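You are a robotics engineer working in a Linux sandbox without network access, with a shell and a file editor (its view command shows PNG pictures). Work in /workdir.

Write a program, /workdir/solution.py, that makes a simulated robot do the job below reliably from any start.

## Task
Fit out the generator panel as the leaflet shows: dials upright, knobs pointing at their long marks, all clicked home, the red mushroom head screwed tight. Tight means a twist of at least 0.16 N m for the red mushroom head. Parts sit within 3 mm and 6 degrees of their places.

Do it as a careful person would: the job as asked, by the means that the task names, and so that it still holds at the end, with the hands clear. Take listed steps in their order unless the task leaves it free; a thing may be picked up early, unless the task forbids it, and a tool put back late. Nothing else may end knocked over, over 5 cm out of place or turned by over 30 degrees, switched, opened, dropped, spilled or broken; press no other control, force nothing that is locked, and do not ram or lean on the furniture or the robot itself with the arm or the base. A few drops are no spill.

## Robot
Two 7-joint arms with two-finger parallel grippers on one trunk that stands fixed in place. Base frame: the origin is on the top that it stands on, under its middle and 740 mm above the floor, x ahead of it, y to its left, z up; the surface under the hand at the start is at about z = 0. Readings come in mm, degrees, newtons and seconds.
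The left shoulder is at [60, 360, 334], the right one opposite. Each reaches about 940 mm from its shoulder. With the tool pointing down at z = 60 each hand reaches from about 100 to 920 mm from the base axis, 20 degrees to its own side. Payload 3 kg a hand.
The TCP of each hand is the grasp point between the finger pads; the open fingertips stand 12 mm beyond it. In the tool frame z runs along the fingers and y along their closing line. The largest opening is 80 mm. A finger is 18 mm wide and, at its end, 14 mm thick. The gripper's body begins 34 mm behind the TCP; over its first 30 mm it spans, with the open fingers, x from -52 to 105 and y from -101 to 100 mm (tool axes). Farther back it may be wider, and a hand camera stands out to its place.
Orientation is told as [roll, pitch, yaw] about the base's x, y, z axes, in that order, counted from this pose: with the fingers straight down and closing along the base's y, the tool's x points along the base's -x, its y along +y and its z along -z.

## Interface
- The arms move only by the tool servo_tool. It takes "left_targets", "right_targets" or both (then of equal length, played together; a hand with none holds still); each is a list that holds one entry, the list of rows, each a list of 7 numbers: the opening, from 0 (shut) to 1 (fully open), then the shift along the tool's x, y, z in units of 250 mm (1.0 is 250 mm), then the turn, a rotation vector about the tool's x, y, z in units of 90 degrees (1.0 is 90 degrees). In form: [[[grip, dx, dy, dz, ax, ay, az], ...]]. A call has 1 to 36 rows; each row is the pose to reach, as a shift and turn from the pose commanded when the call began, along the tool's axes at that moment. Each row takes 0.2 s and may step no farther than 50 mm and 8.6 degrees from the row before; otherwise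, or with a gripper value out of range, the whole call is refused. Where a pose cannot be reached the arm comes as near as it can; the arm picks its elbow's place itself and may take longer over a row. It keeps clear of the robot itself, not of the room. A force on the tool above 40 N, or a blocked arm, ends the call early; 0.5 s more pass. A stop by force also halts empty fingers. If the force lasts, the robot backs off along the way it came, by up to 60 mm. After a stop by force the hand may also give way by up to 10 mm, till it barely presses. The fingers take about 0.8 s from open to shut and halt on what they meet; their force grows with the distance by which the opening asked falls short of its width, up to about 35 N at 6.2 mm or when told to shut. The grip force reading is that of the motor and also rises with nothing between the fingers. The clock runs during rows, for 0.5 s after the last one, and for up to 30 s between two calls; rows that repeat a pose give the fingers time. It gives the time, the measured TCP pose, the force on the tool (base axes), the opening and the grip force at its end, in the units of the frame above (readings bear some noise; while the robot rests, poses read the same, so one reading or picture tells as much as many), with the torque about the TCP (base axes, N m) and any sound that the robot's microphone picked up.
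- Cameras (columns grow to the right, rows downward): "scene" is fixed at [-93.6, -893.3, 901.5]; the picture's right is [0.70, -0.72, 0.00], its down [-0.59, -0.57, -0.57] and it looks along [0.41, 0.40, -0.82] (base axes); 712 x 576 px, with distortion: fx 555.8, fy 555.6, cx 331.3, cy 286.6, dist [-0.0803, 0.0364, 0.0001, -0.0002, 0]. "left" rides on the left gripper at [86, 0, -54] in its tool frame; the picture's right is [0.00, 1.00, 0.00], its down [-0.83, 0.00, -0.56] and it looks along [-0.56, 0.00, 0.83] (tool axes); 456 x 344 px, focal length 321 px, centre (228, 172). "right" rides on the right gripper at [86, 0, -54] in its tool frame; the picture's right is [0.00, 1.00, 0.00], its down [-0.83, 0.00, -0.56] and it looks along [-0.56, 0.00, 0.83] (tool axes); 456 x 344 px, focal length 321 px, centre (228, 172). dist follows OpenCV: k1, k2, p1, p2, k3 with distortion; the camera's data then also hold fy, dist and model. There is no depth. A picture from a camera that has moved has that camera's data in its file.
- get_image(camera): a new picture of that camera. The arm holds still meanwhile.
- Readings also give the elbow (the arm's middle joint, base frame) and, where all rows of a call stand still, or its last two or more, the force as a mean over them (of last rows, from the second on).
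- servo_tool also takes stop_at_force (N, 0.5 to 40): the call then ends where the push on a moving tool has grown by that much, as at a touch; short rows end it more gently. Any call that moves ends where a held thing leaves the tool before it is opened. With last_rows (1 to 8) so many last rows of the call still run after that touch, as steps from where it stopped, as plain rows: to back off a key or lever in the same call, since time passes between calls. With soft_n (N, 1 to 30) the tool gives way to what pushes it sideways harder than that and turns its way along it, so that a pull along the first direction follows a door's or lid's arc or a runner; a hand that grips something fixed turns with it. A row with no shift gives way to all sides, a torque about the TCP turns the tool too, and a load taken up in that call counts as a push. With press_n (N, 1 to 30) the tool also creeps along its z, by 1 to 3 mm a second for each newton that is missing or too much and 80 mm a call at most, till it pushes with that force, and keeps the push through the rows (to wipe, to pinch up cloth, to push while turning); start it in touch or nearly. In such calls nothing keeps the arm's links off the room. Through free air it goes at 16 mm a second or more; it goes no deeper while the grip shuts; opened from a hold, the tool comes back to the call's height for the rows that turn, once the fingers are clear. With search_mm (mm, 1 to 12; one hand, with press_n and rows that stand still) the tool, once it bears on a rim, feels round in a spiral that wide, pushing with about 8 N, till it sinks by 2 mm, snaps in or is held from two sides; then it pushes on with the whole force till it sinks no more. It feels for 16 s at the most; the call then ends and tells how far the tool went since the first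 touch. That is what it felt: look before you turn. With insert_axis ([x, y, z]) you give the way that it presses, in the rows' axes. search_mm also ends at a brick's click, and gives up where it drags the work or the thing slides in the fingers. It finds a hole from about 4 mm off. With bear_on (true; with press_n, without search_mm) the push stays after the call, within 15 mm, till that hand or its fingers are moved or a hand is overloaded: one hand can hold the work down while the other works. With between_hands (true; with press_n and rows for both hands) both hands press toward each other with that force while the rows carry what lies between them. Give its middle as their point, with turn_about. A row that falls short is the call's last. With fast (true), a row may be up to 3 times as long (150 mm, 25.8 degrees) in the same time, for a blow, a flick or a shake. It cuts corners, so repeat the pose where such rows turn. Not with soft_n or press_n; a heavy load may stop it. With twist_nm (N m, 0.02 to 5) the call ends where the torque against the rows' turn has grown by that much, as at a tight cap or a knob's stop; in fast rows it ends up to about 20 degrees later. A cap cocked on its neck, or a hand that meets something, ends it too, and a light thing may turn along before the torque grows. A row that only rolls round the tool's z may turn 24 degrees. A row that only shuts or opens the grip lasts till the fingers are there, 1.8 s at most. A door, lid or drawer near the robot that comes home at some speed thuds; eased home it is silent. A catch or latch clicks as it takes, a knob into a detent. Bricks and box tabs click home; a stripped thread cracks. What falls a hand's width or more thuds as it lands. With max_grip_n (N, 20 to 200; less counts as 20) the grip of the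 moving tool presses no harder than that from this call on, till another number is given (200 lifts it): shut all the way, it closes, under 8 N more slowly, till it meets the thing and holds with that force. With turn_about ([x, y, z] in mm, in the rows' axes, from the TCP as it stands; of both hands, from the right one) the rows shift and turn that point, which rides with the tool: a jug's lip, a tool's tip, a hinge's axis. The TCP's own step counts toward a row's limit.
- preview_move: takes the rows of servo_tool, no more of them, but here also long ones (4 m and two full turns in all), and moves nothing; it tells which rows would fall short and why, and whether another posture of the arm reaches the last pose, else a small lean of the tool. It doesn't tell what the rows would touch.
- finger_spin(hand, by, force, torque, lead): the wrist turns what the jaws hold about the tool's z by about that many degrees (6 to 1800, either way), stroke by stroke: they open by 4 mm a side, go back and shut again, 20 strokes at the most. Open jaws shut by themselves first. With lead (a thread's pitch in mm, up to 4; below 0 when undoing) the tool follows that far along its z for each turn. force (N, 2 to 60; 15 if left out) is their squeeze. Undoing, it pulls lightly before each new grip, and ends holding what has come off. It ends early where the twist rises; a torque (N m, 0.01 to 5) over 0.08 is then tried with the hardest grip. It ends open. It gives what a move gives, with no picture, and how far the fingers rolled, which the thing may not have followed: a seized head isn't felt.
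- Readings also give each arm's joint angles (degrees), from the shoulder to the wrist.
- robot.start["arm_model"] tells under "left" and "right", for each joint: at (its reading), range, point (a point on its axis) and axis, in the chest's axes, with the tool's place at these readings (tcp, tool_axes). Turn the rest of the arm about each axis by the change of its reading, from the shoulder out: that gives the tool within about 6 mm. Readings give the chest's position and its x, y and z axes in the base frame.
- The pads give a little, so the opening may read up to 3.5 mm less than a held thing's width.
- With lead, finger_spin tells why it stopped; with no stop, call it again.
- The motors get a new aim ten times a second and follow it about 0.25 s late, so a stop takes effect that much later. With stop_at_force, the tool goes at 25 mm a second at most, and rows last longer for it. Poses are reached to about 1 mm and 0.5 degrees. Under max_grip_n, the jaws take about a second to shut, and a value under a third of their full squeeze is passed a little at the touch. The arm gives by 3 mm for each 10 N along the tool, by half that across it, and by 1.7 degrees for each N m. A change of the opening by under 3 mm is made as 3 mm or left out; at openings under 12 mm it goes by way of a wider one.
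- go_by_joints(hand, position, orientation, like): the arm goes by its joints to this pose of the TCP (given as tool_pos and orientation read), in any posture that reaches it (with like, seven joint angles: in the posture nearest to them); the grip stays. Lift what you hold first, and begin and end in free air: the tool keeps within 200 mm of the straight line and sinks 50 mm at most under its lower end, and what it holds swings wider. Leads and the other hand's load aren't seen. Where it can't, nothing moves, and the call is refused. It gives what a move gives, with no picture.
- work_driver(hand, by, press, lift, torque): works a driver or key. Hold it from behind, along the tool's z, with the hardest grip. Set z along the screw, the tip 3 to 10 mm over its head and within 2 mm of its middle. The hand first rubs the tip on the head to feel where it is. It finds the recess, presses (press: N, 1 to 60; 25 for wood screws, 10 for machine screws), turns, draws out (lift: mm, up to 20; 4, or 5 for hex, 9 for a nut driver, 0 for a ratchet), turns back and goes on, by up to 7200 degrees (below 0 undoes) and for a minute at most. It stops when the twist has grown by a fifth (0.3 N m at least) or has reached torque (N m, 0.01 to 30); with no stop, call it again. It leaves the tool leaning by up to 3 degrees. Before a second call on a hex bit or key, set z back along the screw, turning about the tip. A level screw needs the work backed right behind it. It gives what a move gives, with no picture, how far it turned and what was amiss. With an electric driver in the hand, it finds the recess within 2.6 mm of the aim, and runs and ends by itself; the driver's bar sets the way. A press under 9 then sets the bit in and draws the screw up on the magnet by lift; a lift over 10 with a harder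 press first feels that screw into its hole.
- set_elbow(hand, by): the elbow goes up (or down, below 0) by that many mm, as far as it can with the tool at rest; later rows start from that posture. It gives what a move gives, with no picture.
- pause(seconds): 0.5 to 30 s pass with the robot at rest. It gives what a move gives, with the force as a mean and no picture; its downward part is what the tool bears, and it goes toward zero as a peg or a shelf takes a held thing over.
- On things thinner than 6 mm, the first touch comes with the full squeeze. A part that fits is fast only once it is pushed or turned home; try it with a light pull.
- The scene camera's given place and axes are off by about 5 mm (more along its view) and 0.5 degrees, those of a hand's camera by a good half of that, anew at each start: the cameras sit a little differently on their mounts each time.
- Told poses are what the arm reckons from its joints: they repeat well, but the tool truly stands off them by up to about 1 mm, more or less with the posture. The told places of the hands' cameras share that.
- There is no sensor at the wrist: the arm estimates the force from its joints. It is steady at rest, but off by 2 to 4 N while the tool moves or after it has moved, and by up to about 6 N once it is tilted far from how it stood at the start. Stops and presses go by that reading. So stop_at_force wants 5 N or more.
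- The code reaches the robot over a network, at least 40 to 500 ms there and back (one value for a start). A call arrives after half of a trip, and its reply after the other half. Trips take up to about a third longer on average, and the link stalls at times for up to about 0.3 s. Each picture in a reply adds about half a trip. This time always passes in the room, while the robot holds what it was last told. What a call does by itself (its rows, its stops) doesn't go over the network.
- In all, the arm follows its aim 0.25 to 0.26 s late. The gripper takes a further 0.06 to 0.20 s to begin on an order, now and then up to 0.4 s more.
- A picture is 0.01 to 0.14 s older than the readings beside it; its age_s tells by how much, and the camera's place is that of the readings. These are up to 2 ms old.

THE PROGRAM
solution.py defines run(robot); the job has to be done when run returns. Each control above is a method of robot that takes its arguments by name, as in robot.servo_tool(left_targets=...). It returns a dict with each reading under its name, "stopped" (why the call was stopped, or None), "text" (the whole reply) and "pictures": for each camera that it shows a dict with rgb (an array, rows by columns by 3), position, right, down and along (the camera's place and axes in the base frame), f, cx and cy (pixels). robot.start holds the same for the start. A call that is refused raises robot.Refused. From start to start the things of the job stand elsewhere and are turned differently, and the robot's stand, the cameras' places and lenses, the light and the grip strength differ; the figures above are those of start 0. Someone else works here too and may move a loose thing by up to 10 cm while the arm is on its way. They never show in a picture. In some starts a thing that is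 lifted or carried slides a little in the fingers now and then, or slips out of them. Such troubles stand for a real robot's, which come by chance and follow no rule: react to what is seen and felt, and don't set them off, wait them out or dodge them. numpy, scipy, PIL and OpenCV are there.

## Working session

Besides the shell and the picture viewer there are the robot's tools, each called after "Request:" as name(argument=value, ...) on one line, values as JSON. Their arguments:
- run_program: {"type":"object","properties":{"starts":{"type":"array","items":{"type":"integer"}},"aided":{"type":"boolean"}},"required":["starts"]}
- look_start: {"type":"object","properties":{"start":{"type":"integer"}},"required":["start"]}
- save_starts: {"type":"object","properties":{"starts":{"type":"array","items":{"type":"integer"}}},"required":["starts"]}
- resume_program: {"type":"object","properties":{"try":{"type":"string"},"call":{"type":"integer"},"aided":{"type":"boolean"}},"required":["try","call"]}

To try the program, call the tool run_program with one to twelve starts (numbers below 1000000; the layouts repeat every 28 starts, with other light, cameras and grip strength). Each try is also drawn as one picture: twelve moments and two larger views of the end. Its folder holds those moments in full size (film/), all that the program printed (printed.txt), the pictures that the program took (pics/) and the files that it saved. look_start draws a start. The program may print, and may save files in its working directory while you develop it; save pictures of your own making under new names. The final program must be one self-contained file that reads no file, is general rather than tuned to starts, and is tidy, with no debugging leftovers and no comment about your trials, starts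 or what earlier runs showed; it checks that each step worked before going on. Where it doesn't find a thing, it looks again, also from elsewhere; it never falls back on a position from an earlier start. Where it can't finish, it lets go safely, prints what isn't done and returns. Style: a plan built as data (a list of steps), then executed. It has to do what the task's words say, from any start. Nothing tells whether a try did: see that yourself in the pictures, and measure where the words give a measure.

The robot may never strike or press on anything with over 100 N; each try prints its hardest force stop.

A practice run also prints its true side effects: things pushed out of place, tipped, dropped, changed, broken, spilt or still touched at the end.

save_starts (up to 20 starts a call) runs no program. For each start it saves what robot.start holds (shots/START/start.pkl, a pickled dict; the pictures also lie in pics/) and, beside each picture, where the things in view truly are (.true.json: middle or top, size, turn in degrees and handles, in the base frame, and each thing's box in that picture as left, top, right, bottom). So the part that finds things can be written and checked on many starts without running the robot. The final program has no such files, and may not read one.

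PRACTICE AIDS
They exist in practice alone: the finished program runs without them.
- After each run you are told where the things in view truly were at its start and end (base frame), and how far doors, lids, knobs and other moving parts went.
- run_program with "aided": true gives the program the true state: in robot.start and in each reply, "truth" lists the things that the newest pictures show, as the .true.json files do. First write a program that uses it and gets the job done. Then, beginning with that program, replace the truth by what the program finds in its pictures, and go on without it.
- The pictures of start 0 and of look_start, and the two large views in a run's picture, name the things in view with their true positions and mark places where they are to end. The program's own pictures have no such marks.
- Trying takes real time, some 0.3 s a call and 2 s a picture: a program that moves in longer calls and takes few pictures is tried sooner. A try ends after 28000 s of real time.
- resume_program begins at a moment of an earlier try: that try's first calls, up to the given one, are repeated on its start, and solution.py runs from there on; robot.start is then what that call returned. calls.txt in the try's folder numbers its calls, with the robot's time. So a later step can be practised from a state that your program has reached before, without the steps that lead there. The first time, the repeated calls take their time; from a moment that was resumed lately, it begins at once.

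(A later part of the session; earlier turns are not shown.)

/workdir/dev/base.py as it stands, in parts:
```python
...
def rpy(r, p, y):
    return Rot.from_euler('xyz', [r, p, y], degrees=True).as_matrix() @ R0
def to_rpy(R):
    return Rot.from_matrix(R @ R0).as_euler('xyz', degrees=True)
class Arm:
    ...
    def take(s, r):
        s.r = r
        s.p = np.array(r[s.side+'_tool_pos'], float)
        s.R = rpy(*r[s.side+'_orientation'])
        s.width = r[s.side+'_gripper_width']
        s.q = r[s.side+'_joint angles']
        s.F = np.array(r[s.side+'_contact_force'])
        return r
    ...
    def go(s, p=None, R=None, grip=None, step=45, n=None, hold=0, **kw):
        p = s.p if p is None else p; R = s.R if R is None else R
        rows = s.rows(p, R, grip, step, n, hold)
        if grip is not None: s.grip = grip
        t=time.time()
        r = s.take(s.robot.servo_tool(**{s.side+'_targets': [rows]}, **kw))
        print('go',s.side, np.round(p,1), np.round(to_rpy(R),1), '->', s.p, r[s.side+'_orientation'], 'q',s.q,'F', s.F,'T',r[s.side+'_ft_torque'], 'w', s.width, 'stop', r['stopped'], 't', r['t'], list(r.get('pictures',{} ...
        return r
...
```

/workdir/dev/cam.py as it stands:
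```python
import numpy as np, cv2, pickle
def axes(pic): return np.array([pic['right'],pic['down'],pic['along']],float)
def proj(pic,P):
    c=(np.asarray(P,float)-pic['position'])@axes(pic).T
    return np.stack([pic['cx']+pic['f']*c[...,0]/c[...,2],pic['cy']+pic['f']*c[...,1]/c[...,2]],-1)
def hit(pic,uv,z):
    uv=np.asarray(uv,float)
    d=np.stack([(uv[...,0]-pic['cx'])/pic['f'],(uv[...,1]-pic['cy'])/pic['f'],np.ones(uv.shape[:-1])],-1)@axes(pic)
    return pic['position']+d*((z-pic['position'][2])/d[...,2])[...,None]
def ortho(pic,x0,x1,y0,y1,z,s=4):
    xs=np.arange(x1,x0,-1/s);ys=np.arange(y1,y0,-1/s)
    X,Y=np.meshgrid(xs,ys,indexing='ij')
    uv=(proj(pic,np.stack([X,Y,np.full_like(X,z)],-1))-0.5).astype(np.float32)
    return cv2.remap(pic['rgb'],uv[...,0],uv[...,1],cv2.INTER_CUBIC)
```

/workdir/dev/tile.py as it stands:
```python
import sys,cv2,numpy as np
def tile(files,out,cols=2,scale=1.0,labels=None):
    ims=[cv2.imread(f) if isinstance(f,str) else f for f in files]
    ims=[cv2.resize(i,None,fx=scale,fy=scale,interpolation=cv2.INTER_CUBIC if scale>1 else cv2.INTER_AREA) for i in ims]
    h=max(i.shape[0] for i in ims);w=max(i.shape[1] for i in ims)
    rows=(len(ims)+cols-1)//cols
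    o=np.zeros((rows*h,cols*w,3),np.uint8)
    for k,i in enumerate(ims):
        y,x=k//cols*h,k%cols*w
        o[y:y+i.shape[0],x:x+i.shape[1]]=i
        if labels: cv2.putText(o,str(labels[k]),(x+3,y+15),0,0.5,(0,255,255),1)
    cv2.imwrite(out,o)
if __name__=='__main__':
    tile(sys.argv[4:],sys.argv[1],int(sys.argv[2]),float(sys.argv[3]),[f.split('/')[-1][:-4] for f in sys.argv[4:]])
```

```bash
cd /workdir/runs/005_start1; cut -c1-220 printed.txt | sed 's/F \[.*stop/stop/' ; cd ../../dev; python3 - <<'E'
from cam import *
from tile import tile
n=[f'{a}{j}' for a in('stud','shaft','green','redlamp','meter','mush','knob') for j in (0,1)]
tile([pickle.load(open(f'../runs/005_start1/{x}.pkl','rb'))[0]['rgb'][...,::-1] for x in n[:6]],'../view/a.png',3,1.4,n[:6])
tile([pickle.load(open(f'../runs/005_start1/{x}.pkl','rb'))[0]['rgb'][...,::-1] for x in n[6:]],'../view/b.png',3,1.4,n[6:])
E
```

```text
go right [ 400 -400  330] [0. 0. 0.] -> [ 399.3 -400.2  330.5] [-0.2, 0.1, 0.2] q [-18.1, -38.0, 10.7, 153.8, 7.1, 64.0, -13.0] stop None t 1.0 [] real 1.2
go right [ 365.3 -340.   267.4] [ 0. 30.  0.] -> [ 366.3 -339.6  267.3] [0.2, 29.8, -0.1] q [-16.1, -19.3, 18.3, 146.0, 6.1, 82.5, -2.6] stop None t 2.9 [] real 2.0
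go right [ 357.9 -322.1  267.4] [ 0. 30. 45.] -> [ 357.9 -322.8  266.8] [0.4, 30.2, 45.0] q [-6.2, -24.0, 21.5, 150.5, -7.3, 77.9, -30.1] stop None t 5.5 [] real 2.3
go right [ 340.  -346.5  249.2] [ 0. 20. 90.] -> [ 340.  -345.8  249.4] [-0.3, 19.8, 89.8] q [3.5, -42.7, 11.0, 169.8, -14.4, 57.0, -70.1] stop None t 8.0 [] real 2.5
go right [ 368.2 -368.2  265.1] [  0.  34. -45.] -> [ 368.4 -368.1  265.5] [-0.3, 33.8, -44.9] q [-23.6, -19.3, 11.1, 147.8, 20.1, 82.1, 22.3] stop None t 12.8 [] real 4.6
go right [ 340.  -333.5  249.2] [  0.  20. -90.] -> [ 340.1 -333.2  249.5] [-0.1, 20.1, -90.3] q [-24.6, -45.6, 20.7, 169.2, 38.7, 64.5, 59.8] stop None t 15.3 [] real 2.2
go right [ 325.  -340.   190.5] [ 0. 10.  0.] -> [ 325.  -339.8  189.7] [-0.2, 9.9, 0.4] q [-11.6, -33.5, 19.0, 171.1, 13.7, 51.9, -6.4] stop None t 19.1 [] real 3.8
go right [ 409.3 -340.   204.6] [ 0. 45.  0.] -> [ 409.7 -341.2  205.2] [0.0, 45.0, 0.0] q [-18.0, 6.0, 20.3, 131.7, 0.2, 87.6, 3.1] stop None t 21.5 [] real 2.1
go right [ 350 -340  250] [0. 0. 0.] -> [ 349.8 -339.6  249.6] [0.4, -0.1, -0.1] q [-12.2, -44.4, 18.3, 169.4, 16.2, 54.5, -8.3] stop None t 23.7 [] real 2.4
go right [ 349.8 -339.6  200. ] [ 0.4 -0.1 -0.1] -> [ 349.6 -339.6  200.6] [0.4, 0.1, -0.1] q [-11.6, -36.5, 20.0, 173.0, 17.9, 43.2, -8.4] stop None t 24.8 [] real 1.1
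go right [ 400. -464.  200.] [0. 0. 0.] -> [ 399.5 -464.2  200.1] [0.1, 0.2, 0.1] q [-26.3, -20.8, 10.2, 162.4, 5.8, 38.5, -21.3] stop None t 26.1 [] real 2.4
go right [ 400.  -464.   127.6] [0. 0. 0.] -> [ 400.  -464.2  127.3] [-0.2, -0.3, 0.0] q [-27.4, -7.0, 11.2, 164.5, 3.2, 22.0, -19.2] stop None t 27.3 [] real 1.3
go right [ 390.  -463.9  168.5] [ -0. -10. -90.] -> [ 390.8 -464.   169.1] [-0.1, -10.0, -90.4] q [-45.6, -20.6, 35.4, 166.9, 4.2, 28.3, 74.9] stop None t 30.8 [] real 3.4
go right [ 390.  -463.9  128.5] [ -0. -10. -90.] -> [ 389.7 -464.2  128.4] [0.0, -10.1, -89.9] q [-54.7, -11.6, 42.1, 167.6, -6.3, 18.9, 82.7] stop None t 31.9 [] real 2.0
go right [ 389.7 -464.2  200. ] [  0.  -10.1 -89.9] -> [ 389.4 -464.   200.2] [0.2, -10.0, -89.7] q [-41.8, -27.0, 31.7, 166.2, 7.1, 34.9, 71.2] stop None t 33.3 [] real 1.
go right [ 295.4 -440.   200. ] [ 0. 20.  0.] -> [ 295.9 -439.2  199.6] [0.0, 20.0, 0.0] q [-22.7, -30.6, 8.4, 167.4, -1.4, 62.1, -15.4] stop None t 36.4 [] real 3.7
go right [ 295.4 -440.   107.9] [ 0. 20.  0.] -> [ 294.9 -440.4  108.3] [0.0, 20.0, 0.0] q [-24.9, -11.8, 9.4, 170.3, -5.3, 40.8, -11.3] stop None t 37.9 [] real 2.4
go right [ 265.  -452.8  155.5] [  0.   0. -90.] -> [ 274.6 -450.2  141.6] [-3.8, 5.4, -64.4] q [-80.0, -98.8, 86.7, 173.7, 83.0, 103.8, -10.3] stop None t 41.2 [] real 3.8
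go right [ 265.  -452.8  115.5] [  0.   0. -90.] -> [ 275.8 -450.4  140.6] [-3.3, 5.3, -65.9] q [-80.0, -98.5, 86.9, 173.9, 83.7, 103.5, -8.8] stop None t 42.1 [] real 0.9
go right [ 275.8 -450.4  200. ] [ -3.3   5.3 -65.9] -> [ 275.7 -450.1  199.7] [-3.3, 5.2, -65.8] q [-80.8, -90.6, 69.0, 171.9, 65.4, 98.2, -7.9] stop None t 43.5 [] real 1
go right [ 378.6 -571.   200. ] [ 0. 25.  0.] -> [ 379.5 -571.6  199.2] [0.2, 25.3, -0.1] q [-117.3, -62.4, 85.3, 138.8, 43.3, 81.1, -68.0] stop None t 46.0 [] real 2.4
go right [ 378.6 -571.    77.9] [ 0. 25.  0.] -> [ 378.  -571.6   78.3] [-0.4, 25.1, -0.1] q [-125.0, -64.8, 104.3, 139.7, 56.4, 68.7, -68.4] stop None t 47.5 [] real 1.5
go right [ 344.2 -567.9  127.1] [  0. -10. -60.] -> [ 344.2 -568.1  126.8] [0.4, -9.8, -60.1] q [-105.0, -64.2, 91.2, 162.3, 88.2, 56.5, -28.1] stop None t 50.2 [] real 2.6
go right [ 344.2 -567.9   87.1] [  0. -10. -60.] -> [ 343.7 -567.7   86.8] [0.0, -10.2, -59.9] q [-109.6, -64.7, 100.8, 160.7, 97.1, 53.9, -31.3] stop None t 51.3 [] real 1.
go right [ 343.7 -567.7  200. ] [  0.  -10.2 -59.9] -> [ 344.  -567.1  200.3] [-0.2, -10.2, -59.9] q [-98.5, -68.4, 75.2, 162.8, 73.3, 64.1, -22.5] stop None t 52.9 [] rea
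go right [ 332.6 -643.   200. ] [ 0. 25.  0.] -> [ 333.4 -643.4  199.3] [0.2, 25.4, 0.1] q [-127.0, -53.2, 86.2, 140.4, 35.4, 70.7, -71.9] stop None t 55.3 [] real 3.4
go right [ 332.6 -643.    77.9] [ 0. 25.  0.] -> [ 332.6 -643.5   78.4] [0.0, 24.8, -0.2] q [-139.2, -55.6, 107.5, 140.8, 48.2, 57.1, -73.1] stop None t 56.8 [] real 1.5
go right [ 299.3 -641.8  120. ] [  0. -15. -60.] -> [ 299.2 -641.7  119.9] [0.0, -15.4, -60.0] q [-122.3, -47.6, 94.4, 161.0, 92.5, 37.6, -48.0] stop None t 59.6 [] real 2.
go right [ 299.3 -641.8   80. ] [  0. -15. -60.] -> [ 299.3 -640.8   79.7] [0.2, -14.9, -59.9] q [-131.1, -48.5, 105.6, 158.2, 102.3, 36.5, -54.6] stop None t 60.8 [] real
go right [ 299.3 -640.8  200. ] [  0.2 -14.9 -59.9] -> [ 299.2 -641.6  200.3] [0.2, -14.9, -59.9] q [-108.6, -53.2, 72.6, 163.3, 72.7, 47.4, -36.5] stop None t 62.4 [] real
go right [319.7 -49.9 200. ] [ 0. 25. 20.] -> [318.6 -91.2 200.3] [-2.1, 22.6, 13.9] q [114.6, -20.2, -72.6, 144.7, -10.1, 62.9, 38.6] stop None t 68.3 [] real 6.3
go right [319.7 -49.9 102.6] [ 0. 25. 20.] -> [318.9 -87.  190.7] [-1.8, 23.1, 14.4] q [118.3, -17.6, -76.1, 144.4, -7.7, 61.4, 36.2] stop None t 69.2 [] real 2.1
go right [286.7 -69.2 230.7] [  0. -10.  60.] -> [317.6 -86.3 192.2] [-1.1, 22.3, 15.9] q [117.1, -18.5, -74.7, 144.9, -8.8, 60.9, 36.0] stop None t 70.3 [] real 1.5
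go right [286.7 -69.2  99.2] [  0. -10.  60.] -> [287.3 -69.   98.7] [0.1, -10.0, 60.0] q [159.3, -5.8, -117.4, 165.2, -35.3, 3.3, 16.5] stop None t 72.9 [] real 2.9
go right [287.3 -69.  200. ] [  0.1 -10.   60. ] -> [287.  -69.4 200.1] [0.0, -10.0, 59.9] q [97.3, -32.1, -54.9, 164.0, -45.1, 33.7, 22.6] stop None t 75.2 [] real 2.4
go right [385.7 -95.9 200. ] [ 0. 25. 20.] -> [323.8 -78.6 200.6] [2.8, 2.9, 45.3] q [104.6, -27.0, -62.2, 153.9, -29.4, 46.6, 22.5] stop None t 76.5 [] real 2.4
go right [385.7 -95.9  87.6] [ 0. 25. 20.] -> [357.3 -88.4 139.7] [2.5, 15.2, 32.1] q [140.9, -15.2, -102.1, 145.2, -13.9, 47.5, 19.4] stop None t 77.8 [] real 1.6
go right [ 358.  -115.   179.7] [  0. -15.  90.] -> [ 358.3 -115.1  179.3] [-0.2, -15.3, 90.3] q [99.4, -35.6, -75.7, 161.2, -45.8, 29.3, -25.1] stop None t 80.6 [] real 2
go right [ 358.  -115.    76.5] [  0. -15.  90.] -> [ 357.6 -115.1   76.9] [0.1, -14.7, 89.6] q [142.2, -25.4, -123.4, 157.4, -60.1, 7.8, -14.7] stop None t 82.1 [] real 2
go right [ 357.6 -115.1  200. ] [  0.1 -14.7  89.6] -> [ 357.6 -115.5  199.7] [0.1, -14.7, 89.6] q [97.1, -40.6, -71.7, 160.3, -46.5, 36.0, -22.8] stop None t 83.8 [] real 1.8
go right [ 184.3 -115.7  200. ] [ 0. 25. 60.] -> [ 183.8 -115.9  200.4] [-0.4, 25.0, 59.8] q [106.2, -28.6, -45.9, 158.7, -18.0, 69.2, 19.1] stop None t 85.9 [] real 2.1
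go right [ 184.3 -115.7   64.9] [ 0. 25. 60.] -> [ 184.  -115.7   64.2] [0.6, 25.0, 60.2] q [119.8, 8.7, -53.7, 160.8, 14.9, 40.1, -8.9] stop None t 87.6 [] real 2.7
go right [ 168.2 -145.4  107. ] [  0. -15. 100.] -> [ 174.6 -134.1   92. ] [3.4, -0.8, 86.1] q [2.2, -61.6, 91.2, 173.6, 89.5, 64.8, -77.5] stop None t 92.4 [] real 4.4
go right [ 168.2 -145.4   67. ] [  0. -15. 100.] -> [ 174.8 -133.1   90.8] [3.3, -1.7, 87.0] q [2.1, -59.4, 91.0, 173.8, 90.0, 62.5, -78.9] stop None t 93.3 [] real 1.8
go right [ 174.8 -133.1  200. ] [ 3.3 -1.7 87. ] -> [ 174.9 -132.4   96. ] [3.3, -1.6, 87.0] q [2.9, -64.3, 90.7, 173.9, 90.3, 67.3, -78.4] stop None t 94.4 [] real 1.4
```

View /workdir/view/a.png

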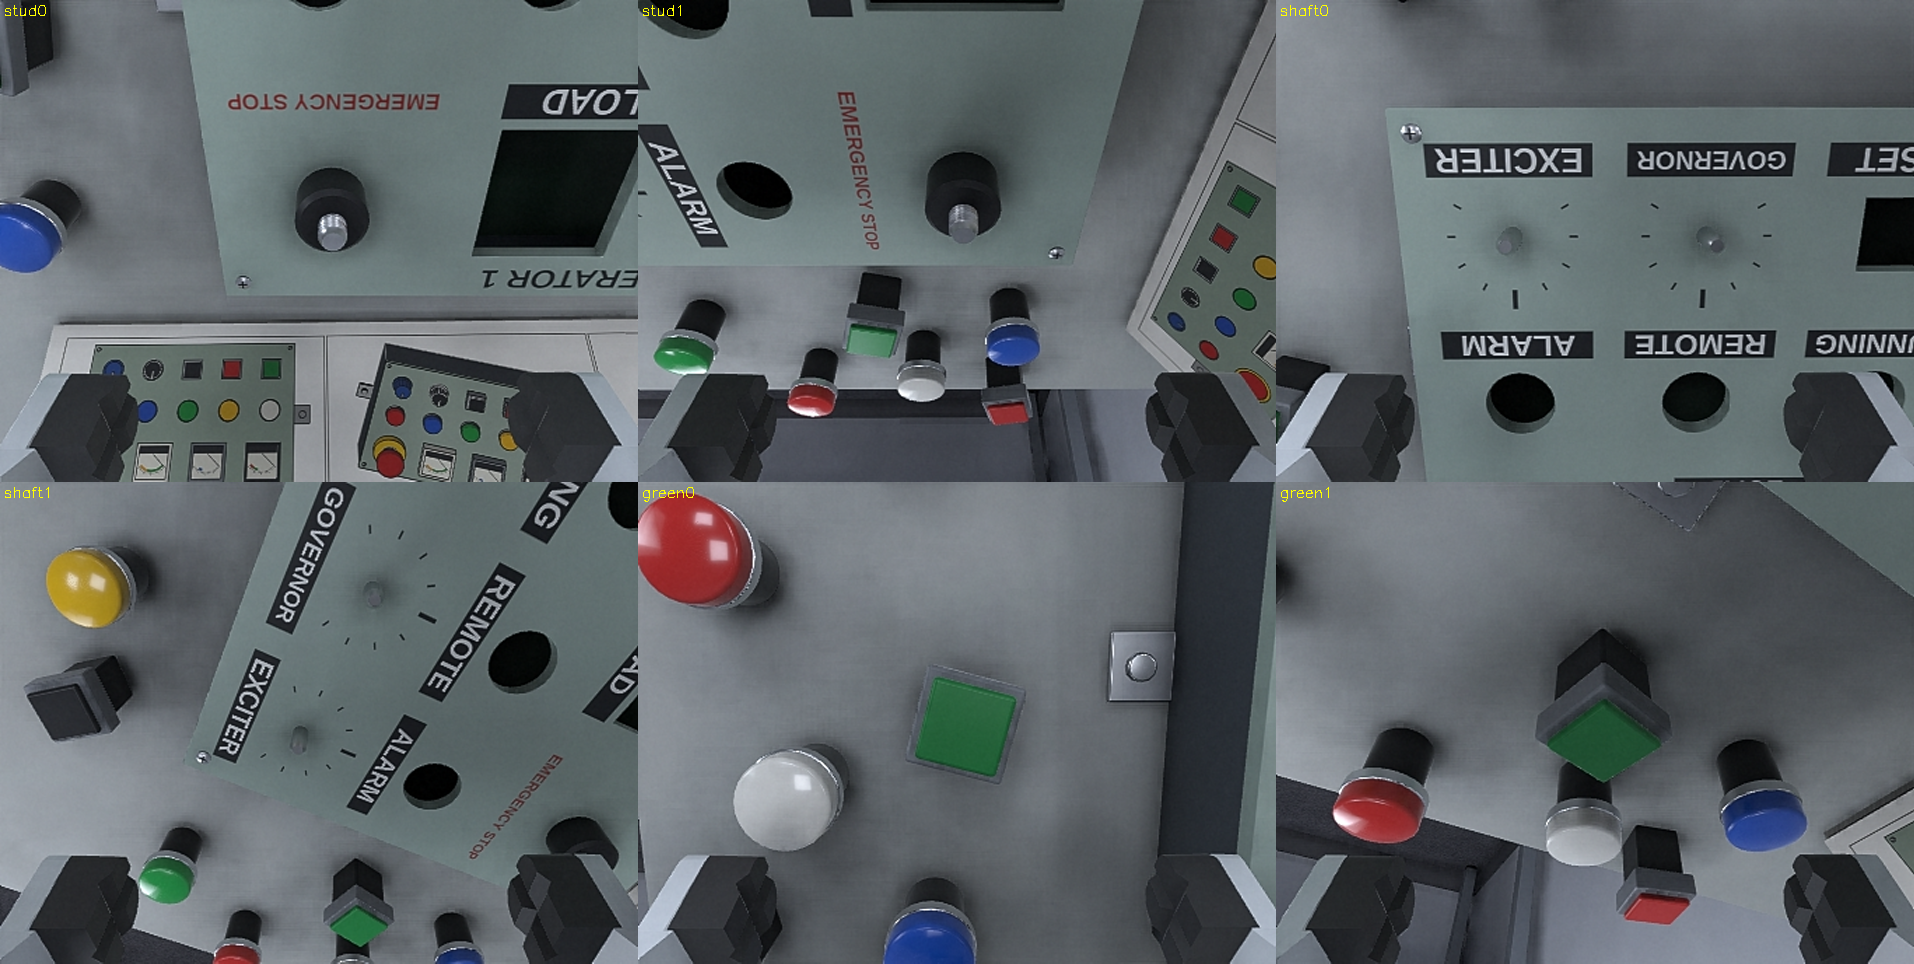

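View /workdir/view/b.png

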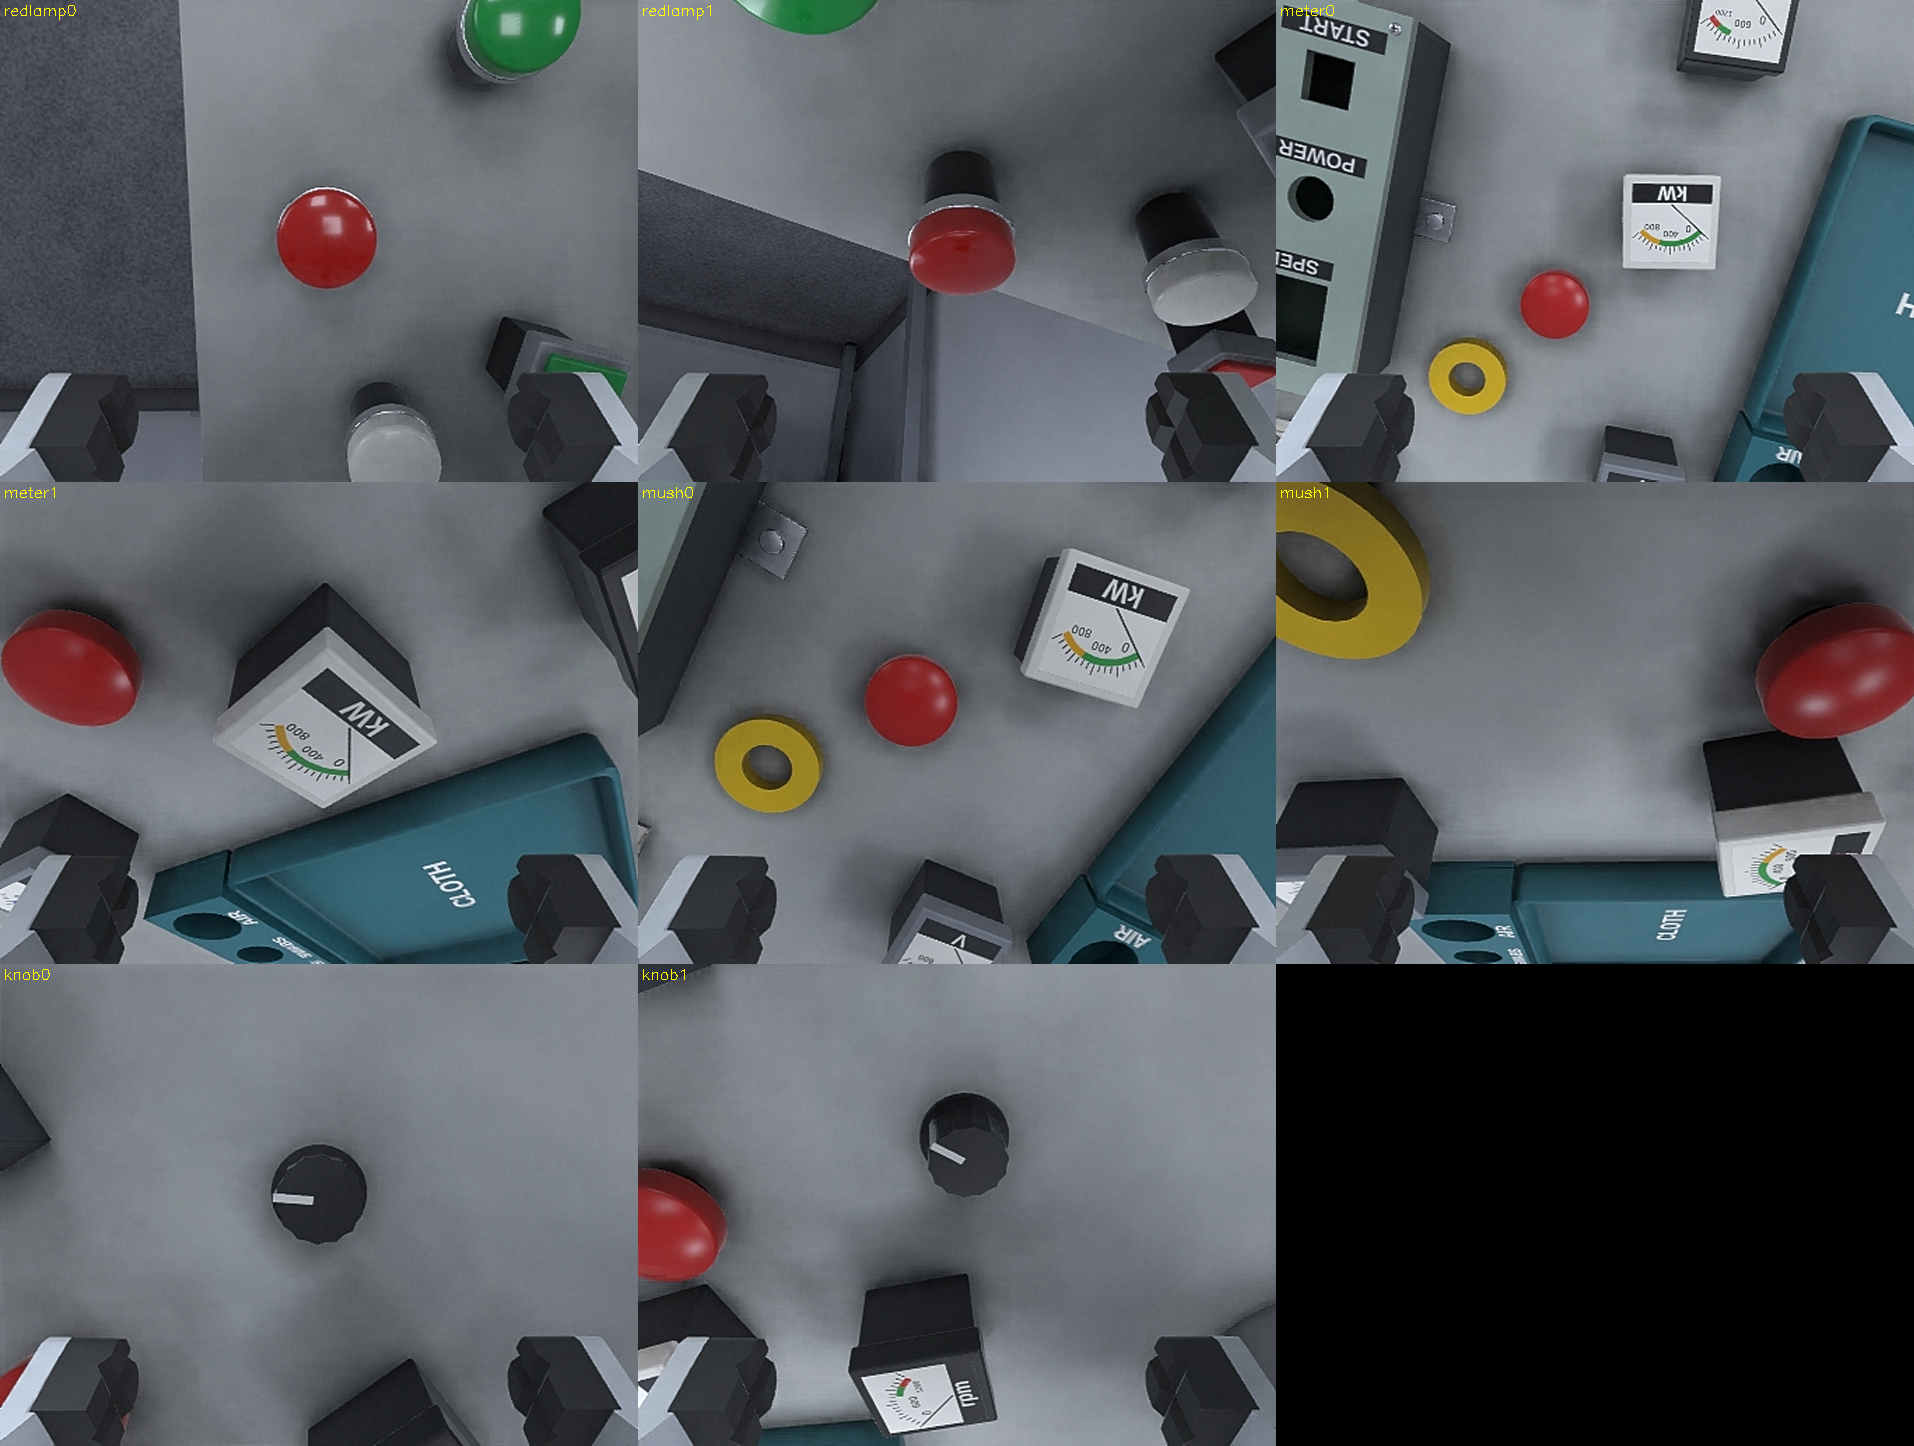

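```bash
cd /workdir/dev; python3 - <<'E'
from cam import *
P=[pickle.load(open(f'../runs/005_start1/cal{k}.pkl','rb'))[0] for k in range(7)]
o=ortho(P[0],220,440,-510,-170,57.5,5)
o=np.ascontiguousarray(o[...,::-1])
for x in range(220,441,10):
    cv2.line(o,(0,(440-x)*5),(12,(440-x)*5),(0,255,255),1); cv2.putText(o,str(x),(14,(440-x)*5+4),0,0.4,(0,255,255))
for y in range(-510,-169,10):
    cv2.line(o,((-170-y)*5,0),((-170-y)*5,12),(0,255,255),1); cv2.putText(o,str(y),((-170-y)*5-18,24),0,0.4,(0,255,255))
cv2.imwrite('../view/a.png',o)
E
```

```text
(no output)
```

View /workdir/view/a.png

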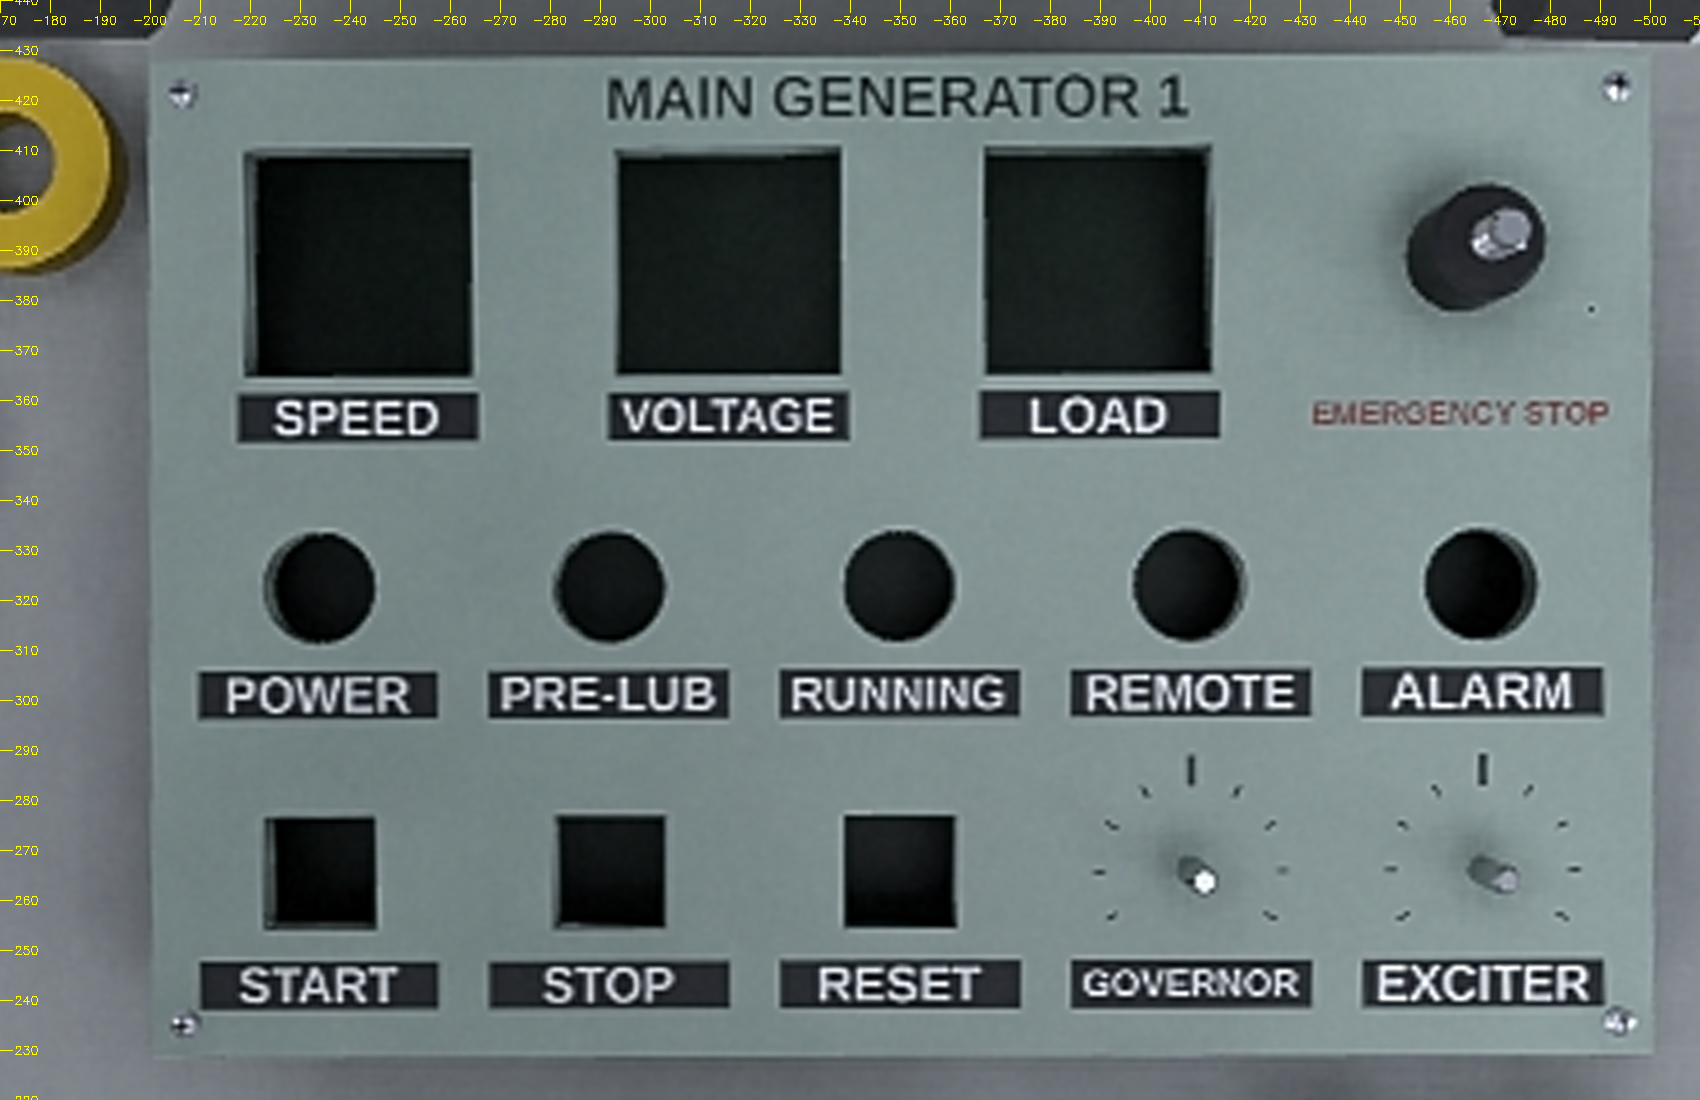

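```bash
cd /workdir/dev; cat > stats.py <<'E'
import json,pickle,numpy as np,cv2
def proj(pic,P):
    A=np.array([pic['right'],pic['down'],pic['along']]);c=(P-pic['position'])@A.T
    x,y=c[...,0]/c[...,2],c[...,1]/c[...,2]
    k=pic.get('dist',np.zeros(5));r=x*x+y*y;g=1+k[0]*r+k[1]*r*r
    return np.stack([pic['cx']+pic['f']*x*g,pic['cy']+pic['f']*y*g],-1)
s=0.5
T=np.ones((200*2,300*2),np.float32)
def rect(u,v,h,w,val): T[int((100-u-h/2)*2):int((100-u+h/2)*2),int((150-v-w/2)*2):int((150-v+w/2)*2)]=val
for v in(108,34,-40): rect(58.5,v,45,45,0);rect(28,v,9.5,48,.45)
for v in(116,58,0,-58,-116):
    cv2.circle(T,((150-v)*2,106*2),22,0,-1);rect(-27.6,v,9.5,48,.45);rect(-85.8,v,9.5,48,.45)
for v in(116,58,0): rect(-63,v,22,22,0)
T=cv2.resize(T,None,fx=.25,fy=.25,interpolation=cv2.INTER_AREA)
out={}
for st in range(28):
    S=pickle.load(open(f'../shots/{st}/start.pkl','rb'));pic=S['pictures']['scene']
    best=(-1,)
    for yaw in np.arange(-20,20.1,1):
        a=np.radians(yaw);U,V=np.meshgrid(np.arange(250,-250,-2.),np.arange(400,-400,-2.),indexing='ij')
        X=330+U*np.cos(a)-V*np.sin(a);Y=-380+U*np.sin(a)+V*np.cos(a)
        uv=proj(pic,np.stack([X,Y,X*0+58],-1)).astype(np.float32)
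        o=cv2.remap(pic['rgb'][...,1],uv[...,0],uv[...,1],cv2.INTER_LINEAR).astype(np.float32)
        m=cv2.matchTemplate(o,T,cv2.TM_CCOEFF_NORMED);i,j=np.unravel_index(m.argmax(),m.shape)
        if m.max()>best[0]: best=(m.max(),X[i+50,j+75],Y[i+50,j+75],yaw)
    th={}
    for c in('scene','right','left'):
        for x in json.load(open(f'../shots/{st}/pics/000_{c}.true.json'))['things']: th[x['name']]=x
    out[st]=(best,th)
    print(st,np.round(best,2),'caddy',th.get('teal caddy',{}).get('centre'),'leaf',th.get('leaflet',{}).get('centre'))
pickle.dump(out,open('layouts.pkl','wb'))
names=[n for n in out[1][1] if n not in('leaflet',)]
for n in names:
    L=[(out[s][1][n],out[s][0]) for s in out if n in out[s][1]]
    c=np.array([x['centre'] for x,b in L]);y=np.array([x['yaw'] for x,b in L]);b=np.array([b for x,b in L])
    r=np.hypot(c[:,0]-60,c[:,1]+360);l=np.hypot(c[:,0]-60,c[:,1]-360)
    print(f'{n:25s} n{len(L)} x {c[:,0].min():.0f} {c[:,0].max():.0f} dy {(c[:,1]-b[:,2]).min():.0f} {(c[:,1]-b[:,2]).max():.0f} yaw {y.min()+90:.0f} {y.max()+90:.0f} rR {r.min():.0f} {r.max():.0f} rL {l.min():.0f} {l.max():.0f}')
E
python3 stats.py
```

```text
0 [   0.9   336.81 -448.13   -1.  ] caddy [333.0, 25.0, 14.0] leaf [556.0, -543.0, 133.0]
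1 [   0.85  322.   -360.      0.  ] caddy None leaf [584.0, -394.0, 133.0]
2 [   0.91  322.   -458.      0.  ] caddy None leaf [588.0, -325.0, 133.0]
3 [   0.9  336.  -344.     0. ] caddy [333.0, 125.0, 14.0] leaf None
4 [   0.88  314.   -342.      0.  ] caddy [333.0, 125.0, 14.0] leaf [613.0, -376.0, 133.0]
5 [   0.88  328.   -364.      0.  ] caddy [333.0, 125.0, 14.0] leaf None
6 [   0.92  338.   -354.      0.  ] caddy None leaf [598.0, -304.0, 133.0]
7 [   0.86  334.   -454.      0.  ] caddy [333.0, 25.0, 14.0] leaf [582.0, -344.0, 133.0]
8 [   0.89  322.   -458.      0.  ] caddy None leaf [604.0, -415.0, 133.0]
9 [   0.87  324.   -348.      0.  ] caddy None leaf [592.0, -445.0, 133.0]
10 [   0.89  318.   -446.      0.  ] caddy None leaf [602.0, -462.0, 133.0]
11 [   0.84  332.   -456.      0.  ] caddy [334.0, 25.0, 14.0] leaf None
12 [   0.87  324.   -440.      0.  ] caddy [333.0, 25.0, 14.0] leaf None
13 [   0.9  324.  -442.     0. ] caddy [333.0, 25.0, 14.0] leaf None
14 [   0.82  322.   -366.      0.  ] caddy [333.0, 125.0, 14.0] leaf [615.0, -275.0, 133.0]
15 [   0.85  336.   -464.      0.  ] caddy [333.0, 25.0, 14.0] leaf None
16 [   0.85  326.   -256.      0.  ] caddy None leaf [598.0, -174.0, 133.0]
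17 [   0.87  332.   -444.      0.  ] caddy [333.0, 25.0, 14.0] leaf None
18 [   0.86  330.28 -364.     -1.  ] caddy [333.0, 125.0, 14.0] leaf [602.0, -319.0, 133.0]
19 [   0.88  320.   -460.      0.  ] caddy [333.0, 25.0, 14.0] leaf None
20 [   0.89  330.   -348.      0.  ] caddy [333.0, 125.0, 14.0] leaf [604.0, -406.0, 133.0]
21 [   0.91  328.   -450.      0.  ] caddy [333.0, 25.0, 14.0] leaf [614.0, -490.0, 133.0]
22 [   0.88  334.85 -446.09   -1.  ] caddy None leaf [594.0, -506.0, 133.0]
23 [   0.9  334.  -464.     0. ] caddy None leaf [616.0, -427.0, 133.0]
24 [   0.9  330.  -446.     0. ] caddy [333.0, 25.0, 14.0] leaf None
25 [   0.85  322.   -364.      0.  ] caddy [333.0, 125.0, 14.0] leaf [610.0, -327.0, 133.0]
26 [   0.78  310.   -376.      0.  ] caddy None leaf [601.0, -413.0, 133.0]
27 [   0.89  332.   -446.      0.  ] caddy None leaf [567.0, -521.0, 133.0]
yellow stop collar        n28 x 421 494 dy 188 240 yaw -20 22 rR 376 489 rL 554 743
black panel meter         n20 x 118 251 dy 177 309 yaw -38 31 rR 144 409 rL 329 632
grey panel meter          n28 x 400 516 dy 235 336 yaw -32 32 rR 400 540 rL 472 725
white panel meter         n28 x 236 430 dy 278 333 yaw -37 19 rR 291 449 rL 409 629
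white pilot lamp          n28 x 241 490 dy -309 -159 yaw -35 26 rR 281 541 rL 951 1168
yellow pilot lamp         n28 x 168 345 dy -250 -70 yaw -35 38 rR 138 392 rL 813 1063
green pilot lamp          n28 x 114 357 dy -301 -184 yaw -34 33 rR 208 489 rL 910 1147
blue pilot lamp           n28 x 296 473 dy -278 -168 yaw -37 36 rR 377 522 rL 891 1132
red pilot lamp            n27 x 165 417 dy -283 -147 yaw -32 33 rR 177 467 rL 868 1135
square green pushbutton   n28 x 344 481 dy -234 -88 yaw -26 34 rR 318 494 rL 866 1081
square red pushbutton     n28 x 410 546 dy -308 -181 yaw -33 31 rR 448 586 rL 982 1186
square black pushbutton   n26 x 108 225 dy -235 -93 yaw -39 37 rR 150 342 rL 797 1048
black pointer knob        n27 x 167 322 dy 102 264 yaw -36 32 rR 145 340 rL 491 670
blue pointer knob         n22 x 116 317 dy 99 293 yaw -36 34 rR 119 387 rL 438 711
red mushroom head         n28 x 351 470 dy 102 254 yaw -22 18 rR 319 452 rL 491 830
```

```bash
cd /workdir; cat dev/base.py > solution.py; cat >> solution.py <<'E'
def prev(a,p,R):
    d=a.R.T@(np.array(p,float)-a.p);w=Rot.from_matrix(a.R.T@R).as_rotvec(degrees=True)
    t=time.time()
    r=a.robot.preview_move(**{a.side+'_targets':[[[1.0,*map(float,d/250),*map(float,w/90)]]]})
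    print('PREV',p,to_rpy(R).round(),'%.1f'%(time.time()-t),r['text'],[k for k in r])
def run(robot):
    a=Arm(robot,'right');l=Arm(robot,'left')
    l.go([450,250,420],rpy(0,0,0))
    a.go([400,-400,200],rpy(0,0,0))
    for p,y in [([267,-350,70],0),([267,-350,70],90),([267,-350,70],180),([324,-350,70],0),([116,-229,12],0),([116,-229,12],-113),([116,-229,12],-160),([116,-229,12],-70),([176,-455,30],140),([176,-455,30],90),([176,-455,30],180),([150,-280,12],-140)]:
        prev(a,p,rpy(0,0,y))
    for p,y in [([267,-350,130],0),([267,-350,130],180),([116,-229,100],-113),([176,-455,100],140)]:
        try:
            t=time.time()
            r=a.take(robot.go_by_joints(hand='right',position=p,orientation=[0,0,y]));print(r['text'],time.time()-t)
            robot.get_image(camera='scene')
            prev(a,np.array(p)-[0,0,70],rpy(0,0,y))
        except robot.Refused as e: print('REF',e)
E
```

```text
(no output)
```

Request:
run_program(starts=[1], aided=true)

```text
start 1: the program ran to its end; ended at 18 s after 22 calls; force stops 0; side effects: none; picture: runs/006_start1/film.png
truly, at the start (base frame, mm): yellow stop collar middle [423.0, -148.0, 5.0], turned -76.0 degrees; black panel meter middle [188.0, -56.0, 21.0], turned -83.0 degrees; grey panel meter middle [455.0, -31.0, 21.0], turned -86.0 degrees; white panel meter middle [292.0, -60.0, 21.0], turned -76.0 degrees; white pilot lamp middle [368.0, -622.0, 19.0], turned -105.0 degrees; yellow pilot lamp middle [176.0, -455.0, 19.0], turned -76.0 degrees; green pilot lamp middle [243.0, -592.0, 19.0], turned -77.0 degrees; blue pilot lamp middle [418.0, -582.0, 19.0], turned -104.0 degrees; red pilot lamp middle [300.0, -643.0, 19.0], turned -91.0 degrees; square green pushbutton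 middle [346.0, -571.0, 19.0], turned -105.0 degrees; square red pushbutton middle [421.0, -652.0, 19.0], turned -76.0 degrees; square black pushbutton middle [178.0, -509.0, 19.0], turned -53.0 degrees; black pointer knob middle [168.0, -144.0, 10.0], turned -125.0 degrees; blue pointer knob middle [116.0, -229.0, 10.0], turned -65.0 degrees; red mushroom head middle [358.0, -106.0, 13.0], turned -89.0 degrees; leaflet middle [584.0, -394.0, 133.0], turned -89.0 degrees
truly, at the end (base frame, mm): yellow stop collar middle [423.0, -148.0, 5.0], turned -76.0 degrees; black panel meter middle [188.0, -56.0, 21.0], turned -83.0 degrees; grey panel meter middle [455.0, -31.0, 21.0], turned -86.0 degrees; white panel meter middle [292.0, -60.0, 21.0], turned -76.0 degrees; white pilot lamp middle [368.0, -622.0, 19.0], turned -105.0 degrees; yellow pilot lamp middle [176.0, -455.0, 19.0], turned -76.0 degrees; green pilot lamp middle [243.0, -592.0, 19.0], turned -77.0 degrees; blue pilot lamp middle [418.0, -582.0, 19.0], turned -104.0 degrees; red pilot lamp middle [300.0, -643.0, 19.0], turned -91.0 degrees; square green pushbutton middle [346.0, -571.0, 19.0], turned -105.0 degrees; square red pushbutton middle [421.0, -652.0, 19.0], turned -76.0 degrees; square black pushbutton middle [178.0, -509.0, 19.0], turned -53.0 degrees; black pointer knob middle [168.0, -144.0, 10.0], turned -125.0 degrees; blue pointer knob middle [116.0, -229.0, 10.0], turned -65.0 degrees; leaflet middle [584.0, -394.0, 133.0], turned -89.0 degrees; lens brush middle [299.0, 280.0, 48.0], turned -90.0 degrees
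s; no clear posture reaches the last pose from here; it does with the tool turned by [-11.0, 11.0, 0.0] degrees about the base axes) ['stopped', 'text', 'right hand would fall short', 'truth', 'pictures']
PREV [150, -280, 12] [   0.    0. -140.] 1.0 right hand would fall short: row 1 (row 1: the arm would meet the robot's body; short by 235.0 mm and 99.0 degrees; no clear posture reaches the last pose from here) ['stopped', 'text', 'right hand would fall short', 'truth', 'pictures']
t: 10.2
left_tool_pos: [450.5, 249.2, 420.2]
left_orientation: [0.1, -0.1, 0.0]
left_contact_force: [3.1, 2.3, -0.1]
left_ft_torque: [-0.15, 0.42, 0.03]
left_gripper_width: 80.0
left_gripper_force: 0.1
left_joint angles: [24.8, -28.1, -7.4, 133.6, -3.8, 74.3, 19.3]
left_elbow: [-5.0, 402.0, 651.1]
right_tool_pos: [266.5, -349.7, 129.6]
right_orientation: [-0.1, 0.1, 0.0]
right_contact_force: [0.1, 0.6, -1.0]
right_ft_torque: [0.14, 0.26, 0.1]
right_gripper_width: 80.0
right_gripper_force: 0.0
right_joint angles: [85.2, -17.0, -69.7, 162.9, 144.1, -28.0, -131.1]
right_elbow: [132.0, -431.0, 644.9]
chest position: [-0.1, -0.1, 334.0]
chest axes: [[1.0, 0.0, 0.0], [0.0, 1.0, 0.0], [0.0, 0.0, 1.0]] 4.129504442214966
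PREV [ 267 -350   60] [0. 0. 0.] 0.4 right hand would fall short: row 1 (row 1: the arm would meet the robot's body; short by 26.0 mm and 0.0 degrees; no clear posture reaches the last pose from here; it does with the tool turned by [-11.0, 11.0, 0.0] degrees about the base axes) ['stopped', 'text', 'right hand would fall short', 'truth', 'pictures']
t: 17.1
left_tool_pos: [450.5, 249.3, 420.2]
left_orientation: [0.1, -0.1, 0.0]
left_contact_force: [2.8, 1.8, 0.1]
left_ft_torque: [-0.1, 0.43, 0.09]
left_gripper_width: 80.0
left_gripper_force: 0.1
left_joint angles: [24.8, -28.1, -7.4, 133.5, -3.8, 74.3, 19.3]
left_elbow: [-5.0, 402.0, 651.1]
right_tool_pos: [267.4, -349.8, 130.3]
right_orientation: [0.2, -0.1, 179.8]
right_contact_force: [-1.2, -0.6, -1.4]
right_ft_torque: [0.12, -0.05, 0.06]
right_gripper_width: 80.0
right_gripper_force: 0.1
right_joint angles: [-110.2, 7.8, 119.4, 160.0, 163.2, -24.9, 24.9]
right_elbow: [125.9, -388.1, 653.0]
chest position: [-0.1, -0.1, 334.0]
chest axes: [[1.0, 0.0, 0.0], [0.0, 1.0, 0.0], [0.0, 0.0, 1.0]] 7.076237916946411
PREV [ 267 -350   60] [  0.   0. 180.] 0.4 every row is in reach ['stopped', 'text', 'every row is in reach', 'truth', 'pictures']
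REF it found no way there; nothing moved
REF it found no way there; nothing moved
```

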